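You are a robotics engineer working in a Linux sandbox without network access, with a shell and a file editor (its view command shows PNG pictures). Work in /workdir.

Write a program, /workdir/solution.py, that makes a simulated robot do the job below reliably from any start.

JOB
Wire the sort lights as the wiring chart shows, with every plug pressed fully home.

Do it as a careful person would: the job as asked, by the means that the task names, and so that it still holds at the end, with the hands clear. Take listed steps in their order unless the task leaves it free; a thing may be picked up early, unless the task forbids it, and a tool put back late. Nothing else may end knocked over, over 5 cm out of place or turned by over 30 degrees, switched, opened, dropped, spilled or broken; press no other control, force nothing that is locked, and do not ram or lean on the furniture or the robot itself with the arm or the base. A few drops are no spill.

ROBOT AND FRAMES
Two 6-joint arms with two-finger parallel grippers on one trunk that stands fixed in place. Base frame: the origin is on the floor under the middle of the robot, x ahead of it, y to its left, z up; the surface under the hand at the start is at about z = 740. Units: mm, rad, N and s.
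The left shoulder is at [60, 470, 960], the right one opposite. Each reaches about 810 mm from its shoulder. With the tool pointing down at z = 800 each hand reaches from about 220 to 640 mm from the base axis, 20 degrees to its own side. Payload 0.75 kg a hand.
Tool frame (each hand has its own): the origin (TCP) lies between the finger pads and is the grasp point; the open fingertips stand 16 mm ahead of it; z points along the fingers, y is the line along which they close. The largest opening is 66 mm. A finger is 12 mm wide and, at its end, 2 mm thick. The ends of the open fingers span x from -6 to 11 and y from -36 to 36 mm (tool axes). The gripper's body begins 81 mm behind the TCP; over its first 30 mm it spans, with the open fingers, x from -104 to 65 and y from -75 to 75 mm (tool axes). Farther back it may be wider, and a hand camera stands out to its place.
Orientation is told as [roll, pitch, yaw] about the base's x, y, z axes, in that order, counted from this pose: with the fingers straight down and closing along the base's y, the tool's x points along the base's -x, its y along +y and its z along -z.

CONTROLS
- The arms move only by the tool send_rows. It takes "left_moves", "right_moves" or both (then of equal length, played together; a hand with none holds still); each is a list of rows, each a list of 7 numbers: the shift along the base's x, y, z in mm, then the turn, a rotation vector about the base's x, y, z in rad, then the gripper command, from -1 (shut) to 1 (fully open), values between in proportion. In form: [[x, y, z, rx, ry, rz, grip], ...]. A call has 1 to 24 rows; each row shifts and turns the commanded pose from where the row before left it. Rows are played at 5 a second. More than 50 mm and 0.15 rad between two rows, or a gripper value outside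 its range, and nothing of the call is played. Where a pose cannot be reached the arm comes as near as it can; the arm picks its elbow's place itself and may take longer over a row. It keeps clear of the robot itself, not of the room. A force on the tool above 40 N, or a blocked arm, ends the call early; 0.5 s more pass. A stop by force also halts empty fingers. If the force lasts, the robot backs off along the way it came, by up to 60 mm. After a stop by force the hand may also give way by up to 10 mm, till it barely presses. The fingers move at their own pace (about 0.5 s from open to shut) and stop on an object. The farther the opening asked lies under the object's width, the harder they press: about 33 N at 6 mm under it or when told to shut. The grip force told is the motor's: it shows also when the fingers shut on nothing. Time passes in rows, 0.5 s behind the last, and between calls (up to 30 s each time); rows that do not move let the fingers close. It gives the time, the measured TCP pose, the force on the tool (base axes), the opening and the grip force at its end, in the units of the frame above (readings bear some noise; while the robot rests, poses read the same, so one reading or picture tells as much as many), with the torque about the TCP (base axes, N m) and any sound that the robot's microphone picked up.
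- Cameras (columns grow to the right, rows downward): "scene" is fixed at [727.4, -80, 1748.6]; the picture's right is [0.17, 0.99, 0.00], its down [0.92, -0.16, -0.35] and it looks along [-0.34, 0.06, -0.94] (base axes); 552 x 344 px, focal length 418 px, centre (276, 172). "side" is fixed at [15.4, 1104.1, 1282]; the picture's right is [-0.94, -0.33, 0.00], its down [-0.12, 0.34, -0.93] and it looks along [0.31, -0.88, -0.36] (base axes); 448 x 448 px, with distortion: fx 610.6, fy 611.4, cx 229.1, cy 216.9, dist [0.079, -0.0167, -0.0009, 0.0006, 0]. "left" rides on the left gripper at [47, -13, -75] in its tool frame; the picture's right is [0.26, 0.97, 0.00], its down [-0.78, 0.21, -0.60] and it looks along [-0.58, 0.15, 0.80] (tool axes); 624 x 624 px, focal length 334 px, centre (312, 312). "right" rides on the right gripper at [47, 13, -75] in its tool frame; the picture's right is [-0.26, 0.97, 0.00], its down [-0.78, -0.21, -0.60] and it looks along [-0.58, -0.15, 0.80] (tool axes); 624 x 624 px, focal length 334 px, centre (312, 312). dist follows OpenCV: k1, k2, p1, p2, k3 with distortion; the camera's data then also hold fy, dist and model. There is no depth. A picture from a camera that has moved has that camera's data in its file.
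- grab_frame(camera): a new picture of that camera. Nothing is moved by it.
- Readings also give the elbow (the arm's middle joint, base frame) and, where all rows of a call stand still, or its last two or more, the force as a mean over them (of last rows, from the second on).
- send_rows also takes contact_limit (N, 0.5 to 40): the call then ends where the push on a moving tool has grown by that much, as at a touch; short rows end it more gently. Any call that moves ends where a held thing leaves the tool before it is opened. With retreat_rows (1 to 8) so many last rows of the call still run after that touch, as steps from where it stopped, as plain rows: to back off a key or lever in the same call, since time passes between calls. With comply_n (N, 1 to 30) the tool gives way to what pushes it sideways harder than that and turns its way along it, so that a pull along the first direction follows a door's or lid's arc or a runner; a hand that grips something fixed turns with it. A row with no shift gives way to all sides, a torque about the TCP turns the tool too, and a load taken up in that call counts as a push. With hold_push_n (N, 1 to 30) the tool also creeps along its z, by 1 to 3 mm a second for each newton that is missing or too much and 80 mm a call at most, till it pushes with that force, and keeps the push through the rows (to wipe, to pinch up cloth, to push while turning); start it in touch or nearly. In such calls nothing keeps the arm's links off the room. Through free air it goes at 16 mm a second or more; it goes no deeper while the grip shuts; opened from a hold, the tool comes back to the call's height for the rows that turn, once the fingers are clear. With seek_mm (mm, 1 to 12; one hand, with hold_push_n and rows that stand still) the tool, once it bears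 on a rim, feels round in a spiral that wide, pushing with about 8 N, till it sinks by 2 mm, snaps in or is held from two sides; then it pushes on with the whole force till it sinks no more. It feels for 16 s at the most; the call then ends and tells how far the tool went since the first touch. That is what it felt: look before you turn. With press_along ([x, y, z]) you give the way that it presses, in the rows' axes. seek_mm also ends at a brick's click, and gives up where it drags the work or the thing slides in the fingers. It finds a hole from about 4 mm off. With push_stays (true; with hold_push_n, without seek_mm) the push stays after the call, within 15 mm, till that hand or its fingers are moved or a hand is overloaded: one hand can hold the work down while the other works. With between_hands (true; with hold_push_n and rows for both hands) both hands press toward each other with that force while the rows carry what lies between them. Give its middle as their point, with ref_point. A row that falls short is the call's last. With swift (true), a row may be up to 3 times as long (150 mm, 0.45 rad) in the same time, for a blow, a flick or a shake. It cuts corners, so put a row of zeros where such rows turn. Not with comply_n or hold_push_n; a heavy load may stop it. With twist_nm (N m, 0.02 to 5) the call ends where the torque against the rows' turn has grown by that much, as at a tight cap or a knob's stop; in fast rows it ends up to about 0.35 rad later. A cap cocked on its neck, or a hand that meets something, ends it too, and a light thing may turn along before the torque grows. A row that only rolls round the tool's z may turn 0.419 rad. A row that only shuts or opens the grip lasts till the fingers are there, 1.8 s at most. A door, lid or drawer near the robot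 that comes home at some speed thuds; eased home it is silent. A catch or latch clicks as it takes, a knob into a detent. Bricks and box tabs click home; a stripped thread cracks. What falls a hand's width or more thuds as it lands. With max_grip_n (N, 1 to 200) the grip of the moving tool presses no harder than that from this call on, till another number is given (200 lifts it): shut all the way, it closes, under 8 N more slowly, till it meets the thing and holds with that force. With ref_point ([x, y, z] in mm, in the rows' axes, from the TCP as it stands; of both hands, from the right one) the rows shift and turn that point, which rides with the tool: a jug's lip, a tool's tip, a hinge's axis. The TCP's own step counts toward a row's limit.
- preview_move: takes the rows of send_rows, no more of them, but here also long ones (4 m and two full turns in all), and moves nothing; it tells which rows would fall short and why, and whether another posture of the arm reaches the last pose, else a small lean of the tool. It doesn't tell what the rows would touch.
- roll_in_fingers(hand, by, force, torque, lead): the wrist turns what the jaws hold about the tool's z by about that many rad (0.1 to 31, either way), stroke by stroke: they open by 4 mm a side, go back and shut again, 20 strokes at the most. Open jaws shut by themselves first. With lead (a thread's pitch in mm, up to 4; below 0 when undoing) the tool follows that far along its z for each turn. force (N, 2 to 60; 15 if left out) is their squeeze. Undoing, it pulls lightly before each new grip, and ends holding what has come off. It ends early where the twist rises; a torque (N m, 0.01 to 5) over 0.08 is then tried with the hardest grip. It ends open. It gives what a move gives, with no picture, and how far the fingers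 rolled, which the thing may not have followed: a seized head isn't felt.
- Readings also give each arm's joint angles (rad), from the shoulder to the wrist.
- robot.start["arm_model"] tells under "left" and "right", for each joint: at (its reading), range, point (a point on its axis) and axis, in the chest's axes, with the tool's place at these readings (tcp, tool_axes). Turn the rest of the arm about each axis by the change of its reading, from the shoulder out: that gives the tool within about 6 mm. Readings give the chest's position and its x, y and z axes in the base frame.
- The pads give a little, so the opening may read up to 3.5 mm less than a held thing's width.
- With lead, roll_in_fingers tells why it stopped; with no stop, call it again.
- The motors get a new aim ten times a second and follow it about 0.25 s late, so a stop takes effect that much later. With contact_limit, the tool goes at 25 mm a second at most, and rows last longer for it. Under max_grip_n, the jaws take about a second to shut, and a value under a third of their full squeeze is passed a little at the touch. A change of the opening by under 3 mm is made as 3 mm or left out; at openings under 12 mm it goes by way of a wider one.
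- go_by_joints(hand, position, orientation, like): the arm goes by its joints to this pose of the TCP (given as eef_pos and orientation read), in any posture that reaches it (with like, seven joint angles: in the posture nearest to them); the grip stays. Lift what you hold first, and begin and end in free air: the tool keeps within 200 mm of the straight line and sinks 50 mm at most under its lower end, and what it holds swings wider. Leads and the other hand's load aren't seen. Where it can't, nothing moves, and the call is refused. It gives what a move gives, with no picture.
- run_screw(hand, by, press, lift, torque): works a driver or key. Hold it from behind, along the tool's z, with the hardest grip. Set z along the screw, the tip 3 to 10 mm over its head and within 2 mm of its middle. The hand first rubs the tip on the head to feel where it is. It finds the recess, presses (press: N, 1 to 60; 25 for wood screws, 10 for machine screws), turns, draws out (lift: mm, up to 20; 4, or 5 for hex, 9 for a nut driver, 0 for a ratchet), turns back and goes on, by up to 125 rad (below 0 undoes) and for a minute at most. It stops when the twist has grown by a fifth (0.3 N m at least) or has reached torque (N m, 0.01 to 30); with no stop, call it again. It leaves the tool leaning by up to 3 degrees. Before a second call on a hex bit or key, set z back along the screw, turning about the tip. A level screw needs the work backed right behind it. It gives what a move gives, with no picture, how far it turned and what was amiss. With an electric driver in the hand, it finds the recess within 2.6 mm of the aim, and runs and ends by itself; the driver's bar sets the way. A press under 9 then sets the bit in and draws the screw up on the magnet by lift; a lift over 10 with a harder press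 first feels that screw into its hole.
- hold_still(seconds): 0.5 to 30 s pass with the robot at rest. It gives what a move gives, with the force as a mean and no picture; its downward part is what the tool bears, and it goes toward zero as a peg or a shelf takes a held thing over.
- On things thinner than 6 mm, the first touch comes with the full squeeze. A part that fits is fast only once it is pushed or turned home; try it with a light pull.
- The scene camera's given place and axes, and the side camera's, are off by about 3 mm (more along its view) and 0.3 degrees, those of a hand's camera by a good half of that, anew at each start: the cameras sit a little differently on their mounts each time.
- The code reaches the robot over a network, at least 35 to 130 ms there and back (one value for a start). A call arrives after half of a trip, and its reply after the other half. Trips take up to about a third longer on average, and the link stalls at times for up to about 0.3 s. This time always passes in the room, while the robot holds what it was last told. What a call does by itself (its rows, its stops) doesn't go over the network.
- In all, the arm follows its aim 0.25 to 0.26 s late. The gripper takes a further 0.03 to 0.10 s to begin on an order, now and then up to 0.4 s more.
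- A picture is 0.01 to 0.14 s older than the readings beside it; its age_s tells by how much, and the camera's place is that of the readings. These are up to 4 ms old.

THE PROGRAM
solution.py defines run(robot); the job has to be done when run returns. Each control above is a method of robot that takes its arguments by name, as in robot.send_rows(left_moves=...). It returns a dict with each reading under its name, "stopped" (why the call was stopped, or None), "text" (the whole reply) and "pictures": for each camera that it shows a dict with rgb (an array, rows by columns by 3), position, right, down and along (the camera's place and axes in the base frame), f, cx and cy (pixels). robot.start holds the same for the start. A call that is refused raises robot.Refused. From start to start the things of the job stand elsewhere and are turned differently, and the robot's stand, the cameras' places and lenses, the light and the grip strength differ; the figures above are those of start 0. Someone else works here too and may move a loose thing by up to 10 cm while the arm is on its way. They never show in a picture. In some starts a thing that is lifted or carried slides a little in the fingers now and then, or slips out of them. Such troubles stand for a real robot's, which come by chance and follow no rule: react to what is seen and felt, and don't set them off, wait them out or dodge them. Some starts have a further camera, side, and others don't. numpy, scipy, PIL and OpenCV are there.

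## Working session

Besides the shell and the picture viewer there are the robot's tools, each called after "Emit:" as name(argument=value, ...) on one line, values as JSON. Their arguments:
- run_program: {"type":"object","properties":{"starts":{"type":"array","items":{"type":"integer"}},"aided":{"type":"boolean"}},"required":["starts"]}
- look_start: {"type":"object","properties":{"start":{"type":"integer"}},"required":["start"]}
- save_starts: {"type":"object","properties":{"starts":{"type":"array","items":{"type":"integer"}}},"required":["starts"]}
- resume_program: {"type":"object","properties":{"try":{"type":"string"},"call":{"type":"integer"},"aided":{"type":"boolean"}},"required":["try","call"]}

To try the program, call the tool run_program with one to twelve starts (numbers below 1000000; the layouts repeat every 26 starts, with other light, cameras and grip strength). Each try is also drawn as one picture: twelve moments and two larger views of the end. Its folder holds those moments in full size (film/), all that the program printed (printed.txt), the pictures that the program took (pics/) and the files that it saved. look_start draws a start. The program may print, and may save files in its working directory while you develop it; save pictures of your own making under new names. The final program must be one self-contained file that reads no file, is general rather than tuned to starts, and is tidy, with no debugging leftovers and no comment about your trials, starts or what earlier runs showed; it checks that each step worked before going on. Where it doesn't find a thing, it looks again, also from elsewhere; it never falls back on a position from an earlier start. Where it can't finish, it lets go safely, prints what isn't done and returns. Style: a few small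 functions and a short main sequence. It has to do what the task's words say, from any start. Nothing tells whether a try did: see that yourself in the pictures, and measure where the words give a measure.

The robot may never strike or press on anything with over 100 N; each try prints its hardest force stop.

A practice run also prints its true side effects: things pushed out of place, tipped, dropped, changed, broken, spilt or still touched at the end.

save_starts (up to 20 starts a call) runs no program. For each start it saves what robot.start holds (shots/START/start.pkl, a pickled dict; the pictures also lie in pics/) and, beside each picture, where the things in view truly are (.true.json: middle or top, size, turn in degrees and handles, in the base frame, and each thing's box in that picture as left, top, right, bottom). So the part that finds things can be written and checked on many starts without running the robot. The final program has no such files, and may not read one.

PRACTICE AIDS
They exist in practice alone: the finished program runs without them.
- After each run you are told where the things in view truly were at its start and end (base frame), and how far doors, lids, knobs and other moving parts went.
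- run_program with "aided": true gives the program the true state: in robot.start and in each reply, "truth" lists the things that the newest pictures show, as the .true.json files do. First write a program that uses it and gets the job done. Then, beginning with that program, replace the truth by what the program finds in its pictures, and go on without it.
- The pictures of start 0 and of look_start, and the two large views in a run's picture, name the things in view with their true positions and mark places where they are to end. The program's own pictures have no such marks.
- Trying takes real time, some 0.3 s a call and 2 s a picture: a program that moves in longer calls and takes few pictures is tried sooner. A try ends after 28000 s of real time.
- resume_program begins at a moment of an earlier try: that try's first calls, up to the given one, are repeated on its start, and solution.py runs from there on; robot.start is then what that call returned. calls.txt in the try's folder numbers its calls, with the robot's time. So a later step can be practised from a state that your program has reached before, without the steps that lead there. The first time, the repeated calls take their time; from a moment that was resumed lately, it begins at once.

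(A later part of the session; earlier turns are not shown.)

Emit:
run_program(starts=[0,1,2,5])

```text
start 0: the program ran to its end; ended at 889 s after 795 calls; force stops 0; side effects: none; picture: runs/022_start0/film.png
truly, at the start (base frame, mm): power lead middle [345.0, 251.0, 743.0]; power plug middle [450.0, 263.0, 746.0], turned -98.0 degrees; power plug middle [443.0, 211.0, 746.0], turned -98.0 degrees; scanner lead middle [327.0, -27.0, 743.0]; scanner plug middle [425.0, 13.0, 746.0], turned -82.0 degrees; scanner plug middle [432.0, -39.0, 746.0], turned -82.0 degrees; link lead middle [302.0, 339.0, 743.0]; link plug middle [408.0, 353.0, 747.0], turned -96.0 degrees; link plug middle [403.0, 302.0, 747.0], turned -96.0 degrees; link lead middle [323.0, 94.0, 743.0]; link plug middle [420.0, 139.0, 747.0], turned -79.0 degrees; link plug middle [430.0, 88.0, 747.0], turned -79.0 degrees; link lead middle [288.0, -156.0, 745.0]; link plug middle [379.0, -95.0, 747.0], turned -70.0 degrees; link plug middle [395.0, -153.0, 750.0], turned -72.0 degrees; link lead middle [366.0, -184.0, 743.0]
truly, at the end (base frame, mm): power lead middle [570.0, 286.0, 871.0]; power plug middle [555.0, 370.0, 796.0], turned 179.0 degrees; power plug middle [555.0, 193.0, 797.0], turned 89.0 degrees; scanner lead middle [590.0, 209.0, 849.0]; scanner plug middle [555.0, 143.0, 797.0], turned 90.0 degrees; scanner plug middle [555.0, 280.0, 797.0], turned -89.0 degrees; link lead middle [538.0, 16.0, 806.0]; link plug middle [555.0, 93.0, 794.0], turned 90.0 degrees; link plug middle [555.0, 23.0, 794.0], turned 89.0 degrees; link lead middle [571.0, -100.0, 842.0]; link plug middle [555.0, -76.0, 794.0], turned 90.0 degrees; link plug middle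 [555.0, -22.0, 794.0], turned 90.0 degrees; link lead middle [612.0, -154.0, 840.0]; link plug middle [555.0, -120.0, 794.0], turned 90.0 degrees; link plug middle [555.0, -174.0, 794.0], turned 90.0 degrees; link lead middle [605.0, -217.0, 836.0]
D OUT - BUZZER IN: it found no way there; nothing moved
D OUT - BUZZER IN: the fingers do not hold the plug
D OUT - BUZZER IN: it found no way there; nothing moved
A OUT - B IN: no straight way
SCANNER DATA - CONTROLLER DATA: no straight way
SCANNER DATA - CONTROLLER DATA: no straight way
SCANNER DATA - CONTROLLER DATA: no straight way
SCANNER DATA - CONTROLLER DATA: no straight way
CONTROLLER OUT - A IN: this hand cannot bring the plug to its socket as it holds it
CONTROLLER OUT - A IN: the plug does not find the socket CONTROLLER OUT
missing []

start 1: the program ran to its end; ended at 1268 s after 1067 calls; force stops 2, the hardest at 48 N; side effects: none; picture: runs/022_start1/film.png
truly, at the start (base frame, mm): power lead middle [326.0, 208.0, 743.0]; power plug middle [429.0, 230.0, 746.0], turned -92.0 degrees; power plug middle [428.0, 178.0, 746.0], turned -92.0 degrees; scanner lead middle [266.0, -38.0, 743.0]; scanner plug middle [341.0, 36.0, 747.0], turned -59.0 degrees; scanner plug middle [367.0, -9.0, 746.0], turned -60.0 degrees; link lead middle [303.0, 370.0, 743.0]; link plug middle [404.0, 333.0, 747.0], turned -124.0 degrees; link plug middle [375.0, 290.0, 747.0], turned -124.0 degrees; link lead middle [310.0, 43.0, 743.0]; link plug middle [407.0, 91.0, 747.0], turned -77.0 degrees; link plug middle [418.0, 40.0, 747.0], turned -77.0 degrees; link lead middle [246.0, -187.0, 743.0]; link plug middle [321.0, -110.0, 747.0], turned -58.0 degrees; link plug middle [349.0, -154.0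, 747.0], turned -58.0 degrees; link lead middle [321.0, -250.0, 743.0]
truly, at the end (base frame, mm): power lead middle [534.0, 281.0, 850.0]; power plug middle [505.0, 370.0, 796.0], turned 90.0 degrees; power plug middle [505.0, 192.0, 796.0], turned 90.0 degrees; scanner lead middle [289.0, -90.0, 761.0]; scanner plug middle [343.0, -8.0, 751.0], turned -123.0 degrees; scanner plug middle [371.0, -26.0, 749.0], turned -11.0 degrees; link lead middle [554.0, 68.0, 873.0]; link plug middle [505.0, 22.0, 794.0], turned 90.0 degrees; link plug middle [505.0, 93.0, 794.0], turned 90.0 degrees; link lead middle [496.0, -100.0, 816.0]; link plug middle [505.0, -76.0, 794.0], turned 90.0 degrees; link plug middle [505.0, -22.0, 794.0], turned 90.0 degrees; link lead middle [557.0, -135.0, 857.0]; link plug middle [506.0, -174.0, 794.0], turned 90.0 degrees; link plug middle [505.0, -121.0, 794.0], turned 90.0 degrees; link lead middle [552.0, -222.0, 862.0]
D OUT - BUZZER IN: it found no way there; nothing moved
B OUT - C IN: it found no way there; nothing moved
SCANNER DATA - CONTROLLER DATA: no scanner lead is found
SCANNER DATA - CONTROLLER DATA: no scanner lead is found
SCANNER DATA - CONTROLLER DATA: no scanner lead is found
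SCANNER DATA - CONTROLLER DATA: no scanner lead is found
SCANNER DATA - CONTROLLER DATA: no scanner lead is found
SCANNER DATA - CONTROLLER DATA: no scanner lead is found
SCANNER DATA - CONTROLLER DATA: no scanner lead is found
SCANNER DATA - CONTROLLER DATA: no scanner lead is found
SCANNER DATA - CONTROLLER DATA: no scanner lead is found
CONTROLLER OUT - A IN: no hand can take the plug
CONTROLLER OUT - A IN: no straight way
CONTROLLER OUT - A IN: the plug is not where it was seen
missing ['SCANNER DATA', 'CONTROLLER DATA']

start 2: the program ran to its end; ended at 922 s after 798 calls; force stops 6, the hardest at 59 N; side effects: none; picture: runs/022_start2/film.png
truly, at the start (base frame, mm): power lead middle [346.0, 219.0, 743.0]; power plug middle [440.0, 267.0, 746.0], turned -77.0 degrees; power plug middle [452.0, 216.0, 746.0], turned -77.0 degrees; scanner lead middle [342.0, 43.0, 743.0]; scanner plug middle [439.0, 84.0, 746.0], turned -81.0 degrees; scanner plug middle [446.0, 33.0, 746.0], turned -81.0 degrees; link lead middle [271.0, 313.0, 743.0]; link plug middle [378.0, 328.0, 747.0], turned -96.0 degrees; link plug middle [372.0, 276.0, 747.0], turned -96.0 degrees; link lead middle [373.0, 140.0, 743.0]; link plug middle [474.0, 176.0, 747.0], turned -84.0 degrees; link plug middle [479.0, 124.0, 747.0], turned -84.0 degrees; link lead middle [359.0, -105.0, 743.0]; link plug middle [452.0, -51.0, 747.0], turned -73.0 degrees; link plug middle [467.0, -101.0, 747.0], turned -73.0 degrees; link lead middle [354.0, -242.0, 743.0]
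truly, at the end (base frame, mm): power lead middle [554.0, 301.0, 821.0]; power plug middle [556.0, 421.0, 797.0], turned 179.0 degrees; power plug middle [555.0, 243.0, 797.0], turned 90.0 degrees; scanner lead middle [599.0, 262.0, 836.0]; scanner plug middle [555.0, 329.0, 797.0], turned 89.0 degrees; scanner plug middle [555.0, 193.0, 797.0], turned 91.0 degrees; link lead middle [545.0, 29.0, 815.0]; link plug middle [546.0, 141.0, 796.0], turned 32.0 degrees; link plug middle [555.0, 73.0, 794.0], turned 90.0 degrees; link lead middle [552.0, -51.0, 829.0]; link plug middle [555.0, -26.0, 794.0], turned 90.0 degrees; link plug middle [555.0, 28.0, 794.0], turned 90.0 degrees; link lead middle [572.0, -48.0, 822.0]; link plug middle [555.0, -124.0, 794.0], turned 90.0 degrees; link plug middle [555.0, -70.0, 794.0], turned 90.0 degrees; link lead middle [603.0, -171.0, 858.0]
D OUT - BUZZER IN: stopped in row 1 (right hand): the force on the tool passed its limit at 54 N (the readings are from after the stop); the commanded pose is now the measured one
D OUT - BUZZER IN: stopped in row 1 (right hand): the force on the tool passed its limit at 42 N (the readings are from after the stop); the commanded pose is now the measured one
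D OUT - BUZZER IN: stopped in row 1 (right hand): the force on the tool passed its limit at 50 N (the readings are from after the stop); the commanded pose is now the measured one
D OUT - BUZZER IN: stopped in row 1 (right hand): the force on the tool passed its limit at 59 N (the readings are from after the stop); the commanded pose is now the measured one
D OUT - BUZZER IN: stopped in row 1 (right hand): the force on the tool passed its limit at 54 N (the readings are from after the stop); the commanded pose is now the measured one
D OUT - BUZZER IN: stopped in row 1 (right hand): the force on the tool passed its limit at 52 N (the readings are from after the stop); the commanded pose is now the measured one
B OUT - C IN: this hand cannot bring the plug to its socket as it holds it
CONTROLLER OUT - A IN: this hand cannot bring the plug to its socket as it holds it
CONTROLLER OUT - A IN: this hand cannot bring the plug to its socket as it holds it
CONTROLLER OUT - A IN: the plug is not where it was seen
CONTROLLER OUT - A IN: the plug is not where it was seen
CONTROLLER OUT - A IN: this hand cannot bring the plug to its socket as it holds it
CONTROLLER OUT - A IN: this hand cannot bring the plug to its socket as it holds it
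CONTROLLER OUT - A IN: this hand cannot bring the plug to its socket as it holds it
CONTROLLER OUT - A IN: the plug sits badly in the fingers
missing ['CONTROLLER OUT']

start 5: the program ran to its end; ended at 937 s after 848 calls; force stops 1, the hardest at 47 N; side effects: none; picture: runs/022_start5/film.png
truly, at the start (base frame, mm): power lead middle [334.0, 372.0, 743.0]; power plug middle [439.0, 372.0, 746.0], turned -104.0 degrees; power plug middle [426.0, 322.0, 746.0], turned -104.0 degrees; scanner lead middle [369.0, 152.0, 743.0]; scanner plug middle [474.0, 138.0, 746.0], turned -112.0 degrees; scanner plug middle [454.0, 90.0, 746.0], turned -112.0 degrees; link lead middle [374.0, 552.0, 743.0]; link plug middle [482.0, 558.0, 747.0], turned -101.0 degrees; link plug middle [472.0, 507.0, 747.0], turned -101.0 degrees; link lead middle [357.0, 249.0, 743.0]; link plug middle [464.0, 261.0, 747.0], turned -97.0 degrees; link plug middle [457.0, 209.0, 747.0], turned -97.0 degrees; link lead middle [333.0, 31.0, 743.0]; link plug middle [440.0, 46.0, 747.0], turned -96.0 degrees; link plug middle [434.0, -6.0, 747.0], turned -96.0 degrees; link lead middle [294.0, -115.0, 743.0]
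truly, at the end (base frame, mm): power lead middle [578.0, 421.0, 833.0]; power plug middle [556.0, 342.0, 798.0], turned 89.0 degrees; power plug middle [555.0, 520.0, 796.0], turned -94.0 degrees; scanner lead middle [598.0, 364.0, 847.0]; scanner plug middle [555.0, 431.0, 797.0], turned 90.0 degrees; scanner plug middle [555.0, 292.0, 799.0], turned 90.0 degrees; link lead middle [608.0, 228.0, 861.0]; link plug middle [555.0, 172.0, 794.0], turned 90.0 degrees; link plug middle [554.0, 243.0, 794.0], turned 90.0 degrees; link lead middle [602.0, 130.0, 854.0]; link plug middle [555.0, 75.0, 794.0], turned 90.0 degrees; link plug middle [555.0, 127.0, 794.0], turned 90.0 degrees; link lead middle [599.0, -13.0, 877.0]; link plug middle [555.0, -25.0, 794.0], turned 90.0 degrees; link plug middle [555.0, 31.0, 794.0], turned 90.0 degrees; link lead middle [559.0, -130.0, 831.0]
C OUT - D IN: this hand cannot bring the plug to its socket as it holds it
C OUT - D IN: the plug is not where it was seen
C OUT - D IN: the plug is not where it was seen
C OUT - D IN: the plug is not where it was seen
C OUT - D IN: the plug is not where it was seen
C OUT - D IN: this hand cannot bring the plug to its socket as it holds it
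A OUT - B IN: the fingers do not hold the plug
CONTROLLER OUT - A IN: it found no way there; nothing moved
CONTROLLER OUT - A IN: it found no way there; nothing moved
CONTROLLER OUT - A IN: it found no way there; nothing moved
POWER DC - CONTROLLER DC: it found no way there; nothing moved
missing []
```

```bash
cd /workdir; cat > dev/s.sh <<'E'
#!/bin/bash
# summary of a run
for r in /workdir/runs/$1*; do echo "== $r"; grep -a "${2:-PLAN\|SEATED\|TROUBLE\|LAY\|standing}" $r/log.txt | cut -c1-${3:-170}; grep -a -A20 Traceback $r/printed.txt | tail -n 4;  grep -a missing $r/printed.txt; done
E
chmod +x dev/s.sh; dev/s.sh 022
```

```text
== /workdir/runs/022_start0
PLAN ['D OUT', 'BUZZER IN'] right 56 [463.7 -321.2 747.9] [-6.4 -2.4 -2.9] 0.79 0.00 [0.55 0.52 2.21 1.24 -0.41 2.43]
standing BUZZER IN 0.58 1.00 [-0.3 -0.0 5.0] [-2.31 0.69 -0.77]
standing BUZZER IN 0.53 1.00 [-0.15 -0.73 2.24] [1.49 0.12 -1.31]
SEATED BUZZER IN 86.60
PLAN ['D OUT'] right 68 [455.0 -408.9 752.2] [178.4 18.3 -3.6] 0.85 0.00 [0.16 0.57 1.81 -0.00 0.80 0.15]
TROUBLE holding it found no way there; nothing moved 15.80
LAY DOWN [414.7 -347.5 749.0] [180.0 -0.0 0.0]
TROUBLE it found no way there; nothing moved
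PLAN ['D OUT'] right 56 [429.2 -355.0 751.9] [148.4 16.1 -5.7] 0.82 0.00 [0.19 0.64 1.73 0.23 1.01 0.56]
TROUBLE the fingers do not hold the plug
PLAN ['D OUT'] right 64 [436.0 -359.9 752.5] [148.6 17.4 -6.2] 0.86 0.00 [0.23 0.58 1.81 0.12 0.84 0.66]
TROUBLE holding it found no way there; nothing moved 16.00
LAY DOWN [414.6 -437.2 749.0] [180.0 -0.0 0.0]
TROUBLE it found no way there; nothing moved
PLAN ['D OUT'] right 64 [432.1 -436.0 747.9] [-169.2 4.8 0.8] 0.86 0.00 [0.12 0.70 1.63 -0.05 1.15 -0.08]
standing D OUT 0.51 1.00 [-0.26 -0.77 -0.77] [0.15 -0.37 0.06]
SEATED D OUT 174.40
PLAN ['C OUT', 'D IN'] right 56 [448.2 -243.9 747.9] [-18.1 -3.4 2.7] 0.84 0.00 [0.80 0.62 1.98 -1.28 0.59 -0.95]
standing C OUT 0.62 1.00 [-0.07 -0.73 1.64] [0.97 0.45 -0.08]
SEATED C OUT 227.50
PLAN ['D IN'] right 64 [457.3 -185.2 751.0] [-176.1 14.6 4.6] 0.78 0.00 [0.58 0.88 1.20 0.08 1.21 0.45]
standing D IN 0.60 1.00 [-0.16 -1.33 -0.33] [1.30 -1.17 -0.71]
SEATED D IN 261.60
PLAN ['B OUT', 'C IN'] right 52 [371.9 -95.9 747.6] [20.1 1.5 -1.3] 0.87 0.00 [1.06 0.62 1.96 1.65 -0.41 2.04]
standing B OUT 0.62 1.00 [-0.10 -0.59 -0.21] [0.59 0.52 -0.25]
SEATED B OUT 304.20
PLAN ['C IN'] right 56 [452.8 -171.9 753.8] [-179.5 22.1 -1.4] 0.79 0.00 [0.60 0.89 1.18 0.10 1.23 0.52]
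standing C IN 0.67 1.00 [-0.04 -0.40 0.16] [1.43 0.31 0.00]
SEATED C IN 336.90
PLAN ['A OUT', 'B IN'] right 52 [422.7 86.8 747.2] [11.1 -1.0 -2.3] 0.79 0.00 [1.17 1.18 0.77 2.40 -0.92 1.33]
TROUBLE no straight way
PLAN ['A OUT', 'B IN'] right 48 [422.1 88.2 747.9] [11.1 1.1 3.6] 0.82 0.00 [1.18 1.18 0.78 2.35 -0.91 1.37]
standing A OUT 0.58 1.00 [0.06 -0.46 0.27] [1.56 0.41 -0.42]
SEATED A OUT 395.00
PLAN ['B IN'] right 64 [370.7 -168.7 747.7] [-164.3 2.3 1.1] 0.81 0.00 [0.70 0.87 1.30 0.15 1.33 0.33]
standing B IN 0.63 1.00 [0.180 -0.199 -0.160] [1.97 0.23 -0.47]
SEATED B IN 432.30
PLAN ['SCANNER DATA', 'CONTROLLER DATA'] left 56 [419.3 11.9 747.1] [9.6 1.7 -1.0] 0.83 0.00 [1.12 0.98 1.15 -0.72 0.92 -1.51]
standing CONTROLLER DATA 0.58 1.00 [-0.03 0.19 -1.20] [-0.85 -0.22 0.89]
SEATED CONTROLLER DATA 478.50
PLAN ['SCANNER DATA'] left 68 [406.7 47.5 748.2] [-179.2 6.0 2.9] 0.84 0.00 [0.82 1.15 0.68 0.16 1.47 0.76]
TROUBLE no straight way
PLAN ['SCANNER DATA'] left 72 [406.7 47.3 748.1] [-179.2 4.2 5.0] 0.84 0.00 [0.83 1.11 0.75 0.14 1.41 0.77]
TROUBLE no straight way
PLAN ['SCANNER DATA'] left 68 [406.4 47.0 748.6] [-179.0 6.3 5.4] 0.81 0.00 [0.82 1.14 0.70 0.16 1.46 0.77]
TROUBLE no straight way
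PLAN ['SCANNER DATA'] left 68 [407.0 47.0 748.3] [-179.0 5.6 5.2] 0.85 0.00 [0.81 1.16 0.67 0.17 1.48 0.77]
TROUBLE no straight way
PLAN ['SCANNER DATA'] left 64 [400.8 47.3 749.5] [-179.8 9.8 -3.8] 0.56 0.00 [0.82 1.13 0.73 0.16 1.46 0.75]
standing SCANNER DATA 0.48 1.00 [0.84 0.24 -0.20] [-1.71 1.26 0.34]
SEATED SCANNER DATA 582.50
PLAN ['CONTROLLER OUT', 'A IN'] left 56 [395.8 300.7 747.3] [-5.9 -0.8 2.9] 0.86 0.00 [0.65 0.44 2.43 -2.34 0.37 -0.37]
standing A IN 0.58 1.00 [0.08 0.28 -0.48] [-1.42 -0.21 1.33]
SEATED A IN 623.90
PLAN ['CONTROLLER OUT'] left 72 [358.8 8.8 748.9] [164.8 4.8 9.5] 0.75 0.00 [0.95 1.17 0.64 0.10 1.49 0.63]
TROUBLE holding this hand cannot bring the plug to its socket as it holds it 12.70
LAY DOWN [411.9 100.1 749.0] [-140.0 -0.0 0.0]
TROUBLE this hand cannot bring the plug to its socket as it holds it
PLAN ['CONTROLLER OUT'] left 72 [403.9 87.5 748.1] [141.4 3.4 2.1] 0.82 0.00 [0.84 1.06 0.86 -0.00 1.44 0.12]
TROUBLE holding the plug does not find the socket CONTROLLER OUT 16.00
LAY DOWN [411.8 100.3 749.0] [-140.0 -0.0 0.0]
TROUBLE the plug does not find the socket CONTROLLER OUT
PLAN ['CONTROLLER OUT'] left 72 [419.9 104.6 744.6] [174.3 0.7 -3.6] 0.90 0.00 [0.73 1.05 0.91 0.13 1.40 0.55]
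standing CONTROLLER OUT 0.65 1.00 [0.49 1.12 0.49] [-0.65 3.35 0.65]
SEATED CONTROLLER OUT 804.30
PLAN ['POWER DC', 'CONTROLLER DC'] left 52 [433.9 209.7 747.7] [-9.2 3.5 4.6] 0.74 0.00 [0.78 0.56 2.10 1.43 -0.35 2.18]
standing CONTROLLER DC 0.60 1.00 [-0.27 -1.17 0.35] [1.83 -0.15 1.04]
SEATED CONTROLLER DC 845.80
PLAN ['POWER DC'] left 76 [424.1 284.1 749.1] [177.6 9.3 4.9] 0.63 0.00 [0.47 0.61 1.77 0.00 0.81 0.36]
standing POWER DC 0.61 1.00 [0.37 -0.37 0.09] [-0.94 0.27 -0.30]
SEATED POWER DC 883.40
missing []
== /workdir/runs/022_start1
PLAN ['D OUT', 'BUZZER IN'] right 52 [420.8 -367.5 748.9] [-27.6 5.9 -2.7] 0.62 0.00 [0.54 0.45 2.29 -1.39 0.48 -0.77]
TROUBLE holding it found no way there; nothing moved 15.80
LAY DOWN [383.0 -352.1 749.0] [0.000 -0.000 0.000]
TROUBLE it found no way there; nothing moved
PLAN ['D OUT', 'BUZZER IN'] right 56 [368.8 -308.2 747.2] [77.3 0.1 -1.4] 0.79 0.00 [0.15 0.45 2.35 1.43 0.56 0.65]
standing BUZZER IN 0.50 1.00 [-0.26 -0.53 1.05] [-1.28 0.14 0.73]
standing BUZZER IN 0.56 1.00 [-0.58 -0.50 -0.32] [0.31 -1.13 -0.32]
SEATED BUZZER IN 113.90
PLAN ['D OUT'] right 64 [396.1 -430.4 750.2] [-137.7 3.7 -20.0] 0.74 0.07 [0.24 0.60 1.84 -0.20 1.06 -0.33]
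standing D OUT 0.48 1.00 [-0.03 -0.64 -0.74] [-1.25 0.34 -0.36]
TROUBLE in press stopped in row 2 (right hand): the force on the tool passed its limit at 46 N (the readings are from after the stop); the commanded pose is now the measu
standing D OUT 0.54 1.00 [-0.42 -0.30 0.13] [-1.42 -0.01 -0.25]
SEATED D OUT 160.10
PLAN ['C OUT', 'D IN'] right 52 [416.9 -209.2 746.7] [11.7 0.8 -0.2] 0.83 0.02 [0.80 0.55 2.17 -1.94 0.40 -0.63]
standing C OUT 0.59 1.00 [-0.15 -0.83 0.80] [0.67 0.71 -0.91]
standing C OUT 0.64 1.00 [-0.47 -0.44 0.05] [1.49 -1.20 -0.62]
SEATED C OUT 216.80
PLAN ['D IN'] right 60 [376.4 -225.6 748.8] [-153.4 8.6 0.1] 0.87 0.00 [0.63 0.77 1.49 0.08 1.26 0.16]
standing D IN 0.61 1.00 [-0.10 -0.45 -0.05] [1.90 -1.23 -0.19]
TROUBLE in press stopped in row 2 (right hand): the force on the tool passed its limit at 48 N (the readings are from after the stop); the commanded pose is now the measu
standing D IN 0.71 1.00 [-0.75 -0.26 0.41] [0.61 -1.21 0.72]
SEATED D IN 263.00
PLAN ['B OUT', 'C IN'] right 52 [321.6 -113.1 747.5] [32.0 0.6 -2.7] 0.82 0.00 [1.09 0.54 2.19 -2.06 0.38 -0.57]
TROUBLE it found no way there; nothing moved
PLAN ['B OUT', 'C IN'] right 48 [348.4 -156.7 747.9] [30.8 4.1 5.4] 0.74 0.00 [0.95 0.51 2.28 -2.36 0.39 -0.36]
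standing B OUT 0.60 1.00 [-0.27 -0.85 4.45] [1.52 -0.82 -0.20]
SEATED B OUT 333.60
PLAN ['C IN'] right 56 [402.1 -76.2 753.5] [-171.5 21.4 0.1] 0.83 0.00 [0.80 1.00 0.96 0.15 1.37 0.64]
standing C IN 0.60 1.00 [-0.29 -0.37 0.49] [1.09 -0.04 0.74]
SEATED C IN 365.60
PLAN ['A OUT', 'B IN'] left 56 [417.4 37.0 747.8] [12.7 0.2 4.7] 0.87 0.00 [1.10 0.92 1.28 -0.77 0.94 -1.37]
standing A OUT 0.61 1.00 [-0.034 0.144 -0.248] [0.07 0.59 -0.13]
SEATED A OUT 412.30
PLAN ['B IN'] right 64 [306.6 -103.9 749.5] [-180.0 -5.9 -9.1] 0.85 0.04 [0.79 0.90 1.29 0.41 1.39 0.66]
standing B IN 0.69 1.00 [-0.20 -0.14 1.92] [0.35 -0.91 -1.85]
SEATED B IN 456.60
TROUBLE no scanner lead is found
TROUBLE no scanner lead is found
TROUBLE no scanner lead is found
TROUBLE no scanner lead is found
TROUBLE no scanner lead is found
TROUBLE no scanner lead is found
TROUBLE no scanner lead is found
TROUBLE no scanner lead is found
TROUBLE no scanner lead is found
TROUBLE no hand can take the plug
PLAN ['CONTROLLER OUT', 'A IN'] left 68 [374.4 291.1 748.2] [-33.9 1.5 5.2] 0.83 0.00 [0.50 0.38 2.37 0.71 0.08 2.33]
TROUBLE no straight way
PLAN ['CONTROLLER OUT', 'A IN'] left 52 [406.1 330.1 748.1] [-33.8 1.2 -2.8] 0.81 0.00 [0.28 0.44 2.48 2.68 0.48 0.16]
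standing A IN 0.63 1.00 [0.01 -0.07 0.31] [-1.83 0.50 0.61]
SEATED A IN 1124.00
PLAN ['CONTROLLER OUT'] left 72 [374.4 125.8 747.9] [167.0 -3.1 0.5] 0.83 0.00 [0.75 0.93 1.17 0.16 1.40 0.46]
TROUBLE the plug is not where it was seen
PLAN ['CONTROLLER OUT'] left 56 [369.4 134.0 751.8] [169.8 18.5 1.6] 0.82 0.00 [0.76 0.82 1.35 0.13 1.23 0.51]
standing CONTROLLER OUT 0.57 1.00 [0.07 0.14 -0.64] [-2.53 0.04 1.18]
SEATED CONTROLLER OUT 1170.00
PLAN ['POWER DC', 'CONTROLLER DC'] left 56 [430.1 176.4 746.0] [-1.52 -3.29 4.57] 0.65 0.00 [0.89 0.63 1.98 1.67 -0.45 2.18]
standing CONTROLLER DC 0.65 1.00 [-0.29 0.44 -0.12] [-2.60 -0.95 0.69]
SEATED CONTROLLER DC 1213.80
PLAN ['POWER DC'] left 68 [403.7 259.5 749.2] [174.2 12.2 3.2] 0.73 0.00 [0.51 0.64 1.72 0.06 0.97 0.36]
standing POWER DC 0.67 1.00 [-0.24 0.12 4.38] [-0.67 -0.86 -0.65]
SEATED POWER DC 1263.00
missing ['SCANNER DATA', 'CONTROLLER DATA']
== /workdir/runs/022_start2
PLAN ['D OUT', 'BUZZER IN'] right 52 [442.6 -330.3 747.0] [30.3 0.8 -2.2] 0.84 0.00 [0.27 0.48 2.37 2.67 0.39 0.24]
TROUBLE stopped in row 1 (right hand): the force on the tool passed its limit at 54 N (the readings are from after the stop); the commanded pose is now the measured one
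PLAN ['D OUT', 'BUZZER IN'] right 60 [440.6 -322.0 748.1] [31.3 -4.0 2.5] 0.87 0.00 [0.30 0.47 2.33 2.57 0.29 0.35]
TROUBLE stopped in row 1 (right hand): the force on the tool passed its limit at 42 N (the readings are from after the stop); the commanded pose is now the measured one
PLAN ['D OUT', 'BUZZER IN'] right 52 [438.4 -316.7 747.7] [33.2 -2.0 2.0] 0.84 0.00 [0.29 0.50 2.38 2.67 0.47 0.20]
TROUBLE stopped in row 1 (right hand): the force on the tool passed its limit at 50 N (the readings are from after the stop); the commanded pose is now the measured one
PLAN ['D OUT', 'BUZZER IN'] right 60 [437.1 -312.7 747.7] [34.7 -2.5 1.7] 0.90 0.00 [0.31 0.46 2.31 2.39 0.26 0.49]
TROUBLE stopped in row 1 (right hand): the force on the tool passed its limit at 59 N (the readings are from after the stop); the commanded pose is now the measured one
PLAN ['D OUT', 'BUZZER IN'] right 60 [435.9 -308.0 747.9] [36.0 -3.6 1.2] 0.85 0.00 [0.32 0.47 2.32 2.41 0.29 0.44]
TROUBLE stopped in row 1 (right hand): the force on the tool passed its limit at 54 N (the readings are from after the stop); the commanded pose is now the measured one
PLAN ['D OUT', 'BUZZER IN'] right 52 [434.5 -304.6 747.8] [37.4 -3.8 0.5] 0.82 0.12 [0.29 0.51 2.39 2.61 0.53 0.20]
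TROUBLE stopped in row 1 (right hand): the force on the tool passed its limit at 52 N (the readings are from after the stop); the commanded pose is now the measured one
PLAN ['D OUT', 'BUZZER IN'] right 52 [433.5 -301.4 747.2] [38.0 -0.4 1.5] 0.87 0.32 [0.31 0.49 2.36 2.54 0.43 0.28]
standing D OUT 0.62 1.00 [-0.3 -0.4 5.8] [0.18 -0.41 -0.04]
standing D OUT 0.66 1.00 [-0.52 -0.69 0.64] [2.78 -1.47 -1.67]
SEATED D OUT 202.40
PLAN ['BUZZER IN'] right 60 [424.7 -343.7 749.6] [-177.3 12.1 0.5] 0.84 0.00 [0.30 0.68 1.64 0.06 1.16 0.24]
standing BUZZER IN 0.63 1.00 [-0.18 -1.03 0.03] [-1.03 1.41 0.29]
SEATED BUZZER IN 240.60
PLAN ['C OUT', 'D IN'] right 60 [428.9 -162.0 748.6] [35.3 -2.9 1.0] 0.80 0.00 [0.73 0.57 2.04 -2.23 0.12 -0.80]
standing C OUT 0.60 1.00 [0.12 -0.67 1.16] [1.07 0.72 -1.91]
SEATED C OUT 300.20
PLAN ['D IN'] right 68 [413.4 -169.0 747.4] [-141.8 2.8 -0.4] 0.83 0.00 [0.71 0.94 1.13 -0.01 1.45 0.07]
standing D IN 0.55 1.00 [0.38 -0.37 -0.15] [0.97 1.04 -1.09]
SEATED D IN 331.20
PLAN ['B OUT', 'C IN'] right 60 [470.1 -99.5 746.8] [16.6 1.8 2.8] 0.76 0.00 [0.84 0.75 1.60 -0.64 0.48 -2.04]
standing B OUT 0.57 1.00 [0.19 -0.53 -0.14] [-0.35 0.26 -0.56]
SEATED B OUT 369.20
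PLAN ['C IN'] right 92 [470.0 -27.1 750.0] [-176.1 11.6 -13.4] 0.85 0.00 [0.88 1.06 0.84 -0.22 1.12 0.93]
TROUBLE holding this hand cannot bring the plug to its socket as it holds it 16.00
LAY DOWN [421.6 -121.2 749.0] [180.0 -0.0 0.0]
TROUBLE this hand cannot bring the plug to its socket as it holds it
PLAN ['C IN'] right 60 [442.5 -109.5 752.0] [-141.5 18.8 3.0] 0.83 0.00 [0.75 1.05 0.86 -0.01 1.47 0.11]
standing C IN 0.68 1.00 [0.31 -0.25 -0.05] [1.06 1.66 -0.70]
SEATED C IN 417.50
PLAN ['A OUT', 'B IN'] left 56 [479.5 125.7 747.9] [6.4 -1.3 4.1] 0.82 0.00 [0.91 0.77 1.59 -0.99 0.63 -1.35]
standing A OUT 0.57 1.00 [0.32 0.15 -0.68] [-0.74 0.86 1.41]
SEATED A OUT 457.10
PLAN ['B IN'] right 64 [377.6 -102.2 748.3] [-166.1 5.3 -2.7] 0.73 0.00 [0.78 0.99 1.03 0.16 1.48 0.52]
standing B IN 0.68 1.00 [0.46 -1.49 -0.02] [0.97 1.74 -0.70]
SEATED B IN 489.60
PLAN ['SCANNER DATA', 'CONTROLLER DATA'] left 56 [447.9 34.6 746.2] [14.6 1.3 -2.3] 0.86 0.00 [1.06 0.98 1.13 -0.71 0.97 -1.42]
standing CONTROLLER DATA 0.57 1.00 [0.26 0.39 -1.41] [-2.01 0.34 1.51]
SEATED CONTROLLER DATA 538.50
PLAN ['SCANNER DATA'] left 56 [395.6 89.0 749.3] [-171.6 13.9 -1.3] 0.78 0.00 [0.76 0.98 1.04 0.24 1.34 0.84]
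standing SCANNER DATA 0.48 0.91 [0.59 -0.06 -1.25] [-0.78 1.68 0.44]
SEATED SCANNER DATA 574.00
PLAN ['CONTROLLER OUT', 'A IN'] left 56 [371.1 278.3 747.2] [-5.4 -0.9 2.4] 0.88 0.02 [0.79 0.44 2.44 -2.16 0.43 -0.34]
standing A IN 0.60 1.00 [0.21 0.31 0.35] [-2.61 0.76 1.16]
SEATED A IN 611.50
PLAN ['CONTROLLER OUT'] left 68 [371.4 48.9 749.3] [165.5 4.8 12.3] 0.81 0.00 [0.88 1.09 0.81 0.13 1.48 0.62]
TROUBLE holding this hand cannot bring the plug to its socket as it holds it 12.70
TROUBLE this hand cannot bring the plug to its socket as it holds it
PLAN ['CONTROLLER OUT'] left 68 [370.5 49.1 749.1] [165.6 4.2 11.6] 0.77 0.00 [0.88 1.10 0.80 0.14 1.49 0.62]
TROUBLE holding this hand cannot bring the plug to its socket as it holds it 12.70
TROUBLE this hand cannot bring the plug to its socket as it holds it
PLAN ['CONTROLLER OUT'] left 60 [369.6 51.9 747.6] [165.6 9.6 -9.5] 0.68 0.00 [0.87 1.13 0.75 0.16 1.55 0.62]
TROUBLE the plug is not where it was seen
PLAN ['CONTROLLER OUT'] left 60 [369.6 51.9 747.3] [165.7 9.2 -9.7] 0.69 0.00 [0.87 1.14 0.74 0.16 1.56 0.62]
TROUBLE the plug is not where it was seen
PLAN ['CONTROLLER OUT'] left 68 [370.2 51.5 749.3] [164.3 5.2 10.7] 0.85 0.00 [0.89 1.07 0.85 0.12 1.45 0.60]
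TROUBLE holding this hand cannot bring the plug to its socket as it holds it 12.70
TROUBLE this hand cannot bring the plug to its socket as it holds it
PLAN ['CONTROLLER OUT'] left 68 [370.7 53.4 749.1] [162.2 5.1 9.9] 0.89 0.00 [0.89 1.07 0.84 0.11 1.46 0.57]
TROUBLE holding this hand cannot bring the plug to its socket as it holds it 12.70
TROUBLE this hand cannot bring the plug to its socket as it holds it
PLAN ['CONTROLLER OUT'] left 68 [371.3 54.6 748.7] [161.9 3.5 11.0] 0.80 0.00 [0.88 1.10 0.80 0.12 1.51 0.56]
TROUBLE holding this hand cannot bring the plug to its socket as it holds it 12.70
TROUBLE this hand cannot bring the plug to its socket as it holds it
PLAN ['CONTROLLER OUT'] left 60 [371.8 57.6 748.2] [161.8 10.6 8.2] 0.72 0.00 [0.87 1.11 0.79 0.13 1.52 0.55]
TROUBLE holding the plug sits badly in the fingers 12.70
TROUBLE the plug sits badly in the fingers
PLAN ['POWER DC', 'CONTROLLER DC'] left 56 [451.5 218.2 746.3] [19.4 0.8 -2.6] 0.74 0.00 [0.83 0.65 1.87 -1.07 0.61 -1.08]
standing CONTROLLER DC 0.59 1.00 [-0.22 0.26 1.96] [-0.01 0.14 2.37]
SEATED CONTROLLER DC 884.90
PLAN ['POWER DC'] left 60 [392.5 235.4 749.5] [164.9 12.0 5.0] 0.69 0.00 [0.59 0.73 1.55 0.06 1.14 0.30]
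standing POWER DC 0.57 1.00 [-0.06 -1.15 0.01] [-2.81 -1.18 0.66]
SEATED POWER DC 918.10
missing ['CONTROLLER OUT']
== /workdir/runs/022_start5
PLAN ['D OUT', 'BUZZER IN'] right 56 [468.5 -229.5 748.2] [-21.4 3.6 -2.8] 0.68 0.00 [0.73 0.65 1.83 -0.87 0.61 -1.28]
standing BUZZER IN 0.58 1.00 [-0.15 -0.24 3.76] [-2.40 0.97 -1.93]
SEATED BUZZER IN 69.10
PLAN ['D OUT'] right 60 [426.3 -206.2 749.6] [-158.2 11.3 -2.7] 0.90 0.00 [0.58 0.87 1.26 0.10 1.33 0.20]
standing D OUT 0.66 1.00 [0.35 -0.59 -0.16] [-0.19 1.62 -1.22]
SEATED D OUT 96.80
PLAN ['C OUT', 'D IN'] right 56 [393.6 -81.6 748.0] [5.3 -3.5 -2.4] 0.80 0.00 [1.07 0.71 1.77 2.03 -0.59 1.97]
standing C OUT 0.60 1.00 [0.16 -0.65 0.34] [2.11 1.49 -1.39]
TROUBLE in press stopped in row 2 (right hand): the force on the tool passed its limit at 47 N (the readings are from after the stop); the commanded pose is now the measu
standing C OUT 0.63 1.00 [-0.23 -0.39 -0.27] [0.50 -0.08 -0.40]
SEATED C OUT 154.10
PLAN ['D IN'] right 68 [443.0 -151.5 748.1] [-176.6 13.7 -13.8] 0.76 0.00 [0.64 0.87 1.23 0.12 1.17 0.57]
TROUBLE holding this hand cannot bring the plug to its socket as it holds it 12.90
TROUBLE this hand cannot bring the plug to its socket as it holds it
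PLAN ['D IN'] right 92 [449.0 -154.5 744.1] [-177.0 -3.9 10.9] 0.64 0.00 [0.66 0.83 1.33 0.05 1.01 0.62]
TROUBLE the plug is not where it was seen
PLAN ['D IN'] right 92 [447.9 -154.5 745.6] [-176.7 -4.6 12.1] 0.66 0.00 [0.65 0.83 1.32 0.06 1.03 0.61]
TROUBLE the plug is not where it was seen
PLAN ['D IN'] right 92 [446.9 -154.3 748.3] [-176.4 -4.0 12.8] 0.62 0.00 [0.66 0.82 1.33 0.06 1.02 0.61]
TROUBLE the plug is not where it was seen
PLAN ['D IN'] right 100 [448.2 -154.7 744.7] [-175.7 0.2 12.1] 0.64 0.00 [0.71 0.73 1.54 -0.13 0.73 0.77]
TROUBLE the plug is not where it was seen
PLAN ['D IN'] right 92 [447.8 -154.8 745.3] [-176.3 -2.5 11.8] 0.62 0.00 [0.66 0.81 1.36 0.04 0.98 0.62]
TROUBLE holding this hand cannot bring the plug to its socket as it holds it 12.90
LAY DOWN [417.7 -123.0 749.0] [180.0 -0.0 0.0]
TROUBLE this hand cannot bring the plug to its socket as it holds it
PLAN ['D IN'] right 72 [426.4 -125.4 751.4] [176.4 17.4 1.3] 0.88 0.00 [0.73 0.80 1.35 0.04 1.00 0.82]
standing D IN 0.65 1.00 [-0.50 -0.25 1.38] [1.71 -0.94 -1.43]
SEATED D IN 265.10
PLAN ['B OUT', 'C IN'] left 56 [430.8 -6.9 746.8] [-6.6 1.2 -0.6] 0.83 0.00 [1.08 0.94 1.23 -0.71 0.72 -1.76]
standing B OUT 0.54 1.00 [0.11 0.19 -0.72] [-1.02 1.57 1.06]
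SEATED B OUT 308.80
PLAN ['C IN'] right 72 [410.0 -36.0 748.1] [161.8 5.8 0.2] 0.82 0.00 [0.80 1.08 0.81 0.23 1.34 1.09]
standing C IN 0.66 1.00 [0.06 -0.36 1.90] [1.60 -0.21 -1.69]
SEATED C IN 351.70
PLAN ['A OUT', 'B IN'] left 52 [454.6 208.5 746.8] [-7.9 1.7 0.2] 0.75 0.00 [0.75 0.58 2.07 1.45 -0.39 2.15]
standing A OUT 0.52 1.00 [0.24 0.30 -0.16] [-0.43 1.56 1.27]
SEATED A OUT 397.90
PLAN ['B IN'] left 56 [422.7 153.7 751.6] [-173.3 15.7 -9.8] 0.75 0.00 [0.63 0.89 1.22 0.21 1.25 0.60]
TROUBLE the fingers do not hold the plug
PLAN ['B IN'] left 64 [425.0 152.8 753.3] [-168.2 20.1 -7.5] 0.72 0.00 [0.68 0.77 1.41 0.08 0.99 0.79]
standing B IN 0.62 1.00 [-0.11 0.02 2.71] [-0.43 -1.45 2.58]
SEATED B IN 453.80
PLAN ['SCANNER DATA', 'CONTROLLER DATA'] left 60 [452.2 89.3 748.9] [-21.7 -5.0 -2.4] 0.84 0.00 [0.89 0.71 1.75 2.03 -0.36 1.45]
standing CONTROLLER DATA 0.60 0.98 [-0.06 -0.59 -0.77] [0.4 -0.5 -5.2]
SEATED CONTROLLER DATA 529.90
PLAN ['SCANNER DATA'] left 60 [474.0 293.4 754.4] [-168.7 25.2 -8.7] 0.61 0.00 [0.38 0.68 1.59 0.04 0.91 0.50]
standing SCANNER DATA 0.50 0.99 [-0.06 -0.15 2.20] [-0.68 0.04 -0.20]
SEATED SCANNER DATA 570.20
PLAN ['CONTROLLER OUT', 'A IN'] left 56 [476.2 558.9 747.9] [-11.1 -4.1 -0.4] 0.80 0.00 [-0.38 0.51 2.28 2.09 0.36 0.48]
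standing A IN 0.63 1.00 [0.02 0.88 0.81] [-1.70 1.27 1.39]
standing A IN 0.64 1.00 [-0.36 0.50 0.03] [-1.83 -0.74 -0.06]
SEATED A IN 633.70
PLAN ['CONTROLLER OUT'] left 64 [411.3 199.8 749.1] [-160.6 7.5 2.9] 0.85 0.00 [0.54 0.76 1.49 0.26 1.08 0.68]
TROUBLE holding it found no way there; nothing moved 15.90
LAY DOWN [416.3 242.5 749.0] [180.0 -0.0 0.0]
TROUBLE it found no way there; nothing moved
PLAN ['CONTROLLER OUT'] left 56 [414.4 237.9 755.1] [-179.0 20.6 10.7] 0.72 0.11 [0.52 0.69 1.59 0.12 1.04 0.41]
TROUBLE holding it found no way there; nothing moved 15.90
TROUBLE it found no way there; nothing moved
PLAN ['CONTROLLER OUT'] left 68 [479.2 230.2 750.2] [-166.4 12.9 11.2] 0.80 0.00 [0.48 0.81 1.35 0.10 1.07 0.61]
TROUBLE holding it found no way there; nothing moved 15.90
LAY DOWN [416.2 242.6 749.0] [180.0 -0.0 0.0]
TROUBLE it found no way there; nothing moved
PLAN ['CONTROLLER OUT'] left 48 [415.2 235.8 752.9] [-176.9 19.3 1.6] 0.86 0.00 [0.49 0.79 1.43 0.19 1.24 0.40]
standing CONTROLLER OUT 0.58 1.00 [-0.36 0.33 1.81] [-0.13 0.10 1.72]
SEATED CONTROLLER OUT 753.80
PLAN ['POWER DC', 'CONTROLLER DC'] left 52 [423.2 321.2 747.1] [-11.1 1.5 3.4] 0.72 0.00 [0.49 0.45 2.43 -2.69 0.34 -0.25]
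TROUBLE holding it found no way there; nothing moved 11.80
LAY DOWN [427.1 403.5 749.0] [0.000 -0.000 0.000]
TROUBLE it found no way there; nothing moved
PLAN ['POWER DC', 'CONTROLLER DC'] left 60 [363.5 364.5 747.2] [-122.8 -3.9 3.6] 0.73 0.00 [0.02 0.58 2.03 0.59 0.94 0.50]
standing CONTROLLER DC 0.61 1.00 [0.05 -0.39 2.42] [-0.37 -0.09 -3.35]
SEATED CONTROLLER DC 874.40
PLAN ['POWER DC'] left 60 [454.2 323.3 748.6] [133.7 8.4 2.5] 0.68 0.00 [0.44 0.80 1.44 -0.16 1.23 -0.36]
standing POWER DC 0.54 1.00 [-0.15 0.02 4.47] [0.20 -0.38 -1.39]
SEATED POWER DC 934.30
missing []
```

```bash
cd /workdir && python3 - <<'E'
import cv2,numpy as np
ims=[cv2.imread(f'runs/022_start{s}/film.png')[600:,:] for s in (0,1,2,5)]
import glob
out=[]
for s in (0,1,2,5):
    fs=sorted(glob.glob(f'runs/022_start{s}/film/*')); im=cv2.imread(fs[-1]); print(fs[-3:],im.shape)
E
grep -a -B4 "TROUBLE holding it found\|TROUBLE it found" runs/022_start*/log.txt | grep -v "LAY\|^--" | cut -c10-200 | head -70
```

```text
['runs/022_start0/film/09_674s.png', 'runs/022_start0/film/10_789s.png', 'runs/022_start0/film/11_889s.png'] (400, 640, 3)
['runs/022_start1/film/09_902s.png', 'runs/022_start1/film/10_1056s.png', 'runs/022_start1/film/11_1268s.png'] (400, 640, 3)
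['runs/022_start2/film/09_684s.png', 'runs/022_start2/film/10_798s.png', 'runs/022_start2/film/11_922s.png'] (400, 640, 3)
['runs/022_start5/film/09_688s.png', 'runs/022_start5/film/10_808s.png', 'runs/022_start5/film/11_937s.png'] (400, 640, 3)
start0/log.txt-follow right 3 [458.5 -409.1 764.5] [0.16 0.53 1.89 -0.02 0.69 0.16] [-0.000 -0.003 0.001 0.001 0.000 -0.001] 97.50
start0/log.txt-picked 15.80 33.00 [18.7 -0.3 17.0] 68.10
start0/log.txt-CARRY D OUT 0 None
start0/log.txt-follow right 3 [458.6 -408.7 825.4] [0.16 0.39 1.87 -0.02 0.85 0.16] [-0.000 -0.005 -0.004 0.002 0.003 -0.000] 99.60
start0/log.txt:TROUBLE holding it found no way there; nothing moved 15.80
start0/log.txt-jump right [459.5 -408.2 888.3] [0.16 0.27 1.80 -0.02 1.03 0.16] [-0.000 -0.006 0.002 0.000 -0.000 -0.003] 100.70
start0/log.txt-follow right 4 [424.5 -347.5 805.8] [0.28 0.60 1.62 0.09 1.27 0.21] [-0.002 -0.006 -0.003 0.001 0.008 0.001] 102.10
start0/log.txt-follow right 5 [424.5 -347.5 760.8] [0.28 0.70 1.63 0.09 1.17 0.20] [-0.002 -0.001 -0.005 0.003 0.007 -0.002] 103.70
start0/log.txt:TROUBLE it found no way there; nothing moved
start0/log.txt-follow right 3 [440.7 -362.9 764.6] [0.25 0.55 1.85 0.07 0.79 0.72] [-0.001 -0.001 0.000 -0.001 0.006 -0.000] 130.80
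start0/log.txt-picked 16.00 32.30 [17.7 1.5 17.6] 63.82
start0/log.txt-CARRY D OUT 0 None
start0/log.txt-follow right 3 [441.5 -363.7 824.4] [0.25 0.41 1.83 0.07 0.94 0.73] [0.001 -0.005 0.002 -0.001 0.004 -0.002] 133.10
start0/log.txt:TROUBLE holding it found no way there; nothing moved 16.00
start0/log.txt-jump right [441.9 -364.1 886.4] [0.25 0.30 1.77 0.06 1.12 0.74] [0.000 -0.004 -0.001 0.001 0.004 -0.003] 134.20
start0/log.txt-follow right 6 [424.3 -437.2 805.0] [0.08 0.61 1.64 0.01 1.33 0.04] [0.001 -0.001 -0.004 0.001 0.004 -0.001] 136.00
start0/log.txt-follow right 5 [424.3 -437.2 760.0] [0.08 0.71 1.64 0.02 1.23 0.04] [-0.001 -0.004 -0.001 -0.004 0.002 -0.004] 137.60
start0/log.txt:TROUBLE it found no way there; nothing moved
start1/log.txt-follow right 7 [381.8 -341.6 1000.0] [0.84 -0.17 2.24 -1.04 1.10 -1.25] [0.004 -0.019 0.002 0.006 0.003 0.003] 29.20
start1/log.txt-follow right 21 [272.0 -365.5 1030.0] [1.08 -0.81 2.57 -0.89 1.08 1.44] [-0.010 -0.029 -0.000 0.008 -0.005 -0.011] 34.00
start1/log.txt-follow right 4 [254.5 -365.5 980.0] [0.86 -0.72 2.54 -0.47 1.00 1.09] [-0.001 -0.013 0.001 -0.001 -0.001 -0.006] 35.40
start1/log.txt-follow right 5 [376.5 -375.5 940.0] [0.42 -0.28 2.39 -0.40 0.56 0.75] [0.003 -0.004 -0.000 0.003 0.006 -0.002] 37.00
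start1/log.txt:TROUBLE holding it found no way there; nothing moved 15.80
start1/log.txt-follow right 2 [272.0 -352.1 980.0] [0.93 -0.66 2.56 -0.66 0.93 -1.86] [0.009 -0.010 -0.002 0.001 0.011 0.007] 49.30
start1/log.txt-follow right 3 [332.4 -352.1 940.0] [0.67 -0.41 2.55 -0.76 0.59 -1.87] [0.004 -0.011 -0.000 0.003 0.006 0.001] 50.50
start1/log.txt-follow right 11 [372.8 -352.1 806.4] [0.56 0.19 2.59 -2.13 0.41 -0.48] [0.002 -0.011 -0.007 0.019 -0.006 -0.021] 53.30
start1/log.txt-follow right 5 [372.8 -352.1 761.4] [0.56 0.39 2.57 -2.42 0.53 -0.16] [0.002 -0.012 -0.004 0.008 -0.004 -0.004] 54.80
start1/log.txt:TROUBLE it found no way there; nothing moved
start1/log.txt-  lying 0.35 0.81 [321.6 -113.1 747.5] [32.0 0.6 -2.6]
start1/log.txt-PLAN ['B OUT', 'C IN'] right 52 [321.6 -113.1 747.5] [32.0 0.6 -2.7] 0.82 0.00 [1.09 0.54 2.19 -2.06 0.38 -0.57]
start1/log.txt-jump right [286.4 -135.1 839.1] [1.14 0.22 2.29 -1.41 0.36 -1.21] [-0.000 -0.011 -0.002 0.012 0.006 -0.010] 272.90
start1/log.txt-follow right 4 [295.7 -129.3 785.8] [1.12 0.41 2.27 -1.88 0.37 -0.73] [0.017 -0.136 0.025 0.294 -0.005 -0.298] 274.00
start1/log.txt:TROUBLE it found no way there; nothing moved
start5/log.txt-picked 15.90 32.20 [16.4 -1.4 17.2] 63.60
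start5/log.txt-CARRY CONTROLLER OUT 0 None
start5/log.txt-follow left 3 [418.8 203.7 819.3] [0.57 0.59 1.55 0.16 1.11 0.76] [-0.005 0.004 -0.005 -0.002 0.008 -0.009] 661.10
start5/log.txt-jump left [461.5 218.2 852.4] [0.47 0.35 1.90 0.44 0.50 0.30] [-0.001 0.003 -0.004 -0.005 0.011 0.002] 662.60
start5/log.txt:TROUBLE holding it found no way there; nothing moved 15.90
start5/log.txt-jump left [458.2 222.4 911.9] [0.47 0.24 1.84 0.34 0.67 0.41] [-0.001 -0.002 0.002 0.004 -0.000 -0.004] 663.60
start5/log.txt-follow left 6 [424.6 242.5 805.1] [0.47 0.75 1.37 0.19 1.41 0.35] [-0.000 -0.012 0.006 -0.004 -0.002 0.001] 665.50
start5/log.txt-follow left 5 [424.6 242.5 760.1] [0.47 0.84 1.37 0.19 1.32 0.34] [-0.000 -0.005 0.005 0.002 -0.005 -0.003] 667.10
start5/log.txt:TROUBLE it found no way there; nothing moved
start5/log.txt-picked 15.90 32.10 [16.4 -0.9 20.0] 55.96
start5/log.txt-CARRY CONTROLLER OUT 0 None
start5/log.txt-follow left 3 [426.7 240.6 821.7] [0.50 0.61 1.53 0.13 1.21 0.43] [-0.000 0.006 -0.001 -0.002 -0.001 -0.004] 686.70
start5/log.txt-jump left [469.0 241.7 855.1] [0.39 0.35 1.89 0.52 0.57 -0.03] [0.002 -0.000 -0.002 -0.011 0.010 0.004] 688.20
start5/log.txt:TROUBLE holding it found no way there; nothing moved 15.90
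start5/log.txt:TROUBLE it found no way there; nothing moved
start5/log.txt-picked 15.90 31.50 [19.9 1.3 18.4] 68.17
start5/log.txt-CARRY CONTROLLER OUT 0 None
start5/log.txt-follow left 3 [478.4 232.6 832.5] [0.58 0.53 1.60 -0.18 0.88 0.97] [-0.000 0.005 -0.004 0.003 0.006 -0.003] 703.20
start5/log.txt-jump left [500.9 236.3 862.7] [0.47 0.34 1.93 0.21 0.27 0.44] [0.001 -0.000 0.001 -0.006 0.008 0.006] 704.70
start5/log.txt:TROUBLE holding it found no way there; nothing moved 15.90
start5/log.txt-jump left [494.9 239.3 921.9] [0.47 0.22 1.88 0.13 0.45 0.53] [0.000 -0.002 0.003 0.001 0.001 -0.002] 705.70
start5/log.txt-follow left 7 [427.5 242.6 806.7] [0.48 0.70 1.43 0.16 1.32 0.37] [-0.001 -0.002 0.001 0.003 -0.003 -0.001] 708.00
start5/log.txt-follow left 5 [427.5 242.6 761.7] [0.48 0.79 1.43 0.16 1.23 0.35] [0.003 -0.002 -0.007 0.000 0.007 -0.003] 709.60
start5/log.txt:TROUBLE it found no way there; nothing moved
start5/log.txt-follow left 10 [377.4 329.2 1000.0] [0.62 -0.45 2.53 -1.25 0.33 -1.72] [-0.001 -0.019 0.000 0.007 0.001 -0.013] 777.90
start5/log.txt-follow left 22 [317.1 393.8 1030.0] [0.66 -0.78 2.56 -0.79 0.71 1.02] [0.003 -0.030 0.004 0.001 -0.001 0.001] 785.70
start5/log.txt-follow left 4 [299.6 393.8 980.0] [0.52 -0.65 2.51 -0.37 0.79 0.65] [0.002 -0.016 0.003 0.004 0.002 -0.006] 787.00
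start5/log.txt-follow left 5 [420.4 368.8 940.0] [0.38 -0.14 2.26 -0.40 0.51 0.61] [0.013 -0.012 0.007 -0.020 0.009 0.016] 788.60
start5/log.txt:TROUBLE holding it found no way there; nothing moved 11.80
start5/log.txt-jump left [393.5 403.6 893.6] [0.40 -0.15 2.55 -1.29 0.32 -1.68] [-0.000 -0.009 -0.001 0.012 0.003 -0.010] 800.00
start5/log.txt-jump left [406.4 403.6 851.9] [0.37 0.04 2.56 -1.91 0.28 -1.06] [0.003 -0.008 0.006 -0.013 0.007 0.016] 801.50
start5/log.txt-jump left [419.3 403.5 810.2] [0.28 0.21 2.52 -2.52 0.25 -0.44] [0.002 -0.006 0.001 -0.003 0.008 0.004] 802.90
start5/log.txt-follow left 5 [419.3 403.5 765.2] [0.28 0.40 2.51 -2.75 0.40 -0.19] [-0.001 -0.007 0.000 0.003 0.003 -0.001] 804.50
start5/log.txt:TROUBLE it found no way there; nothing moved
```

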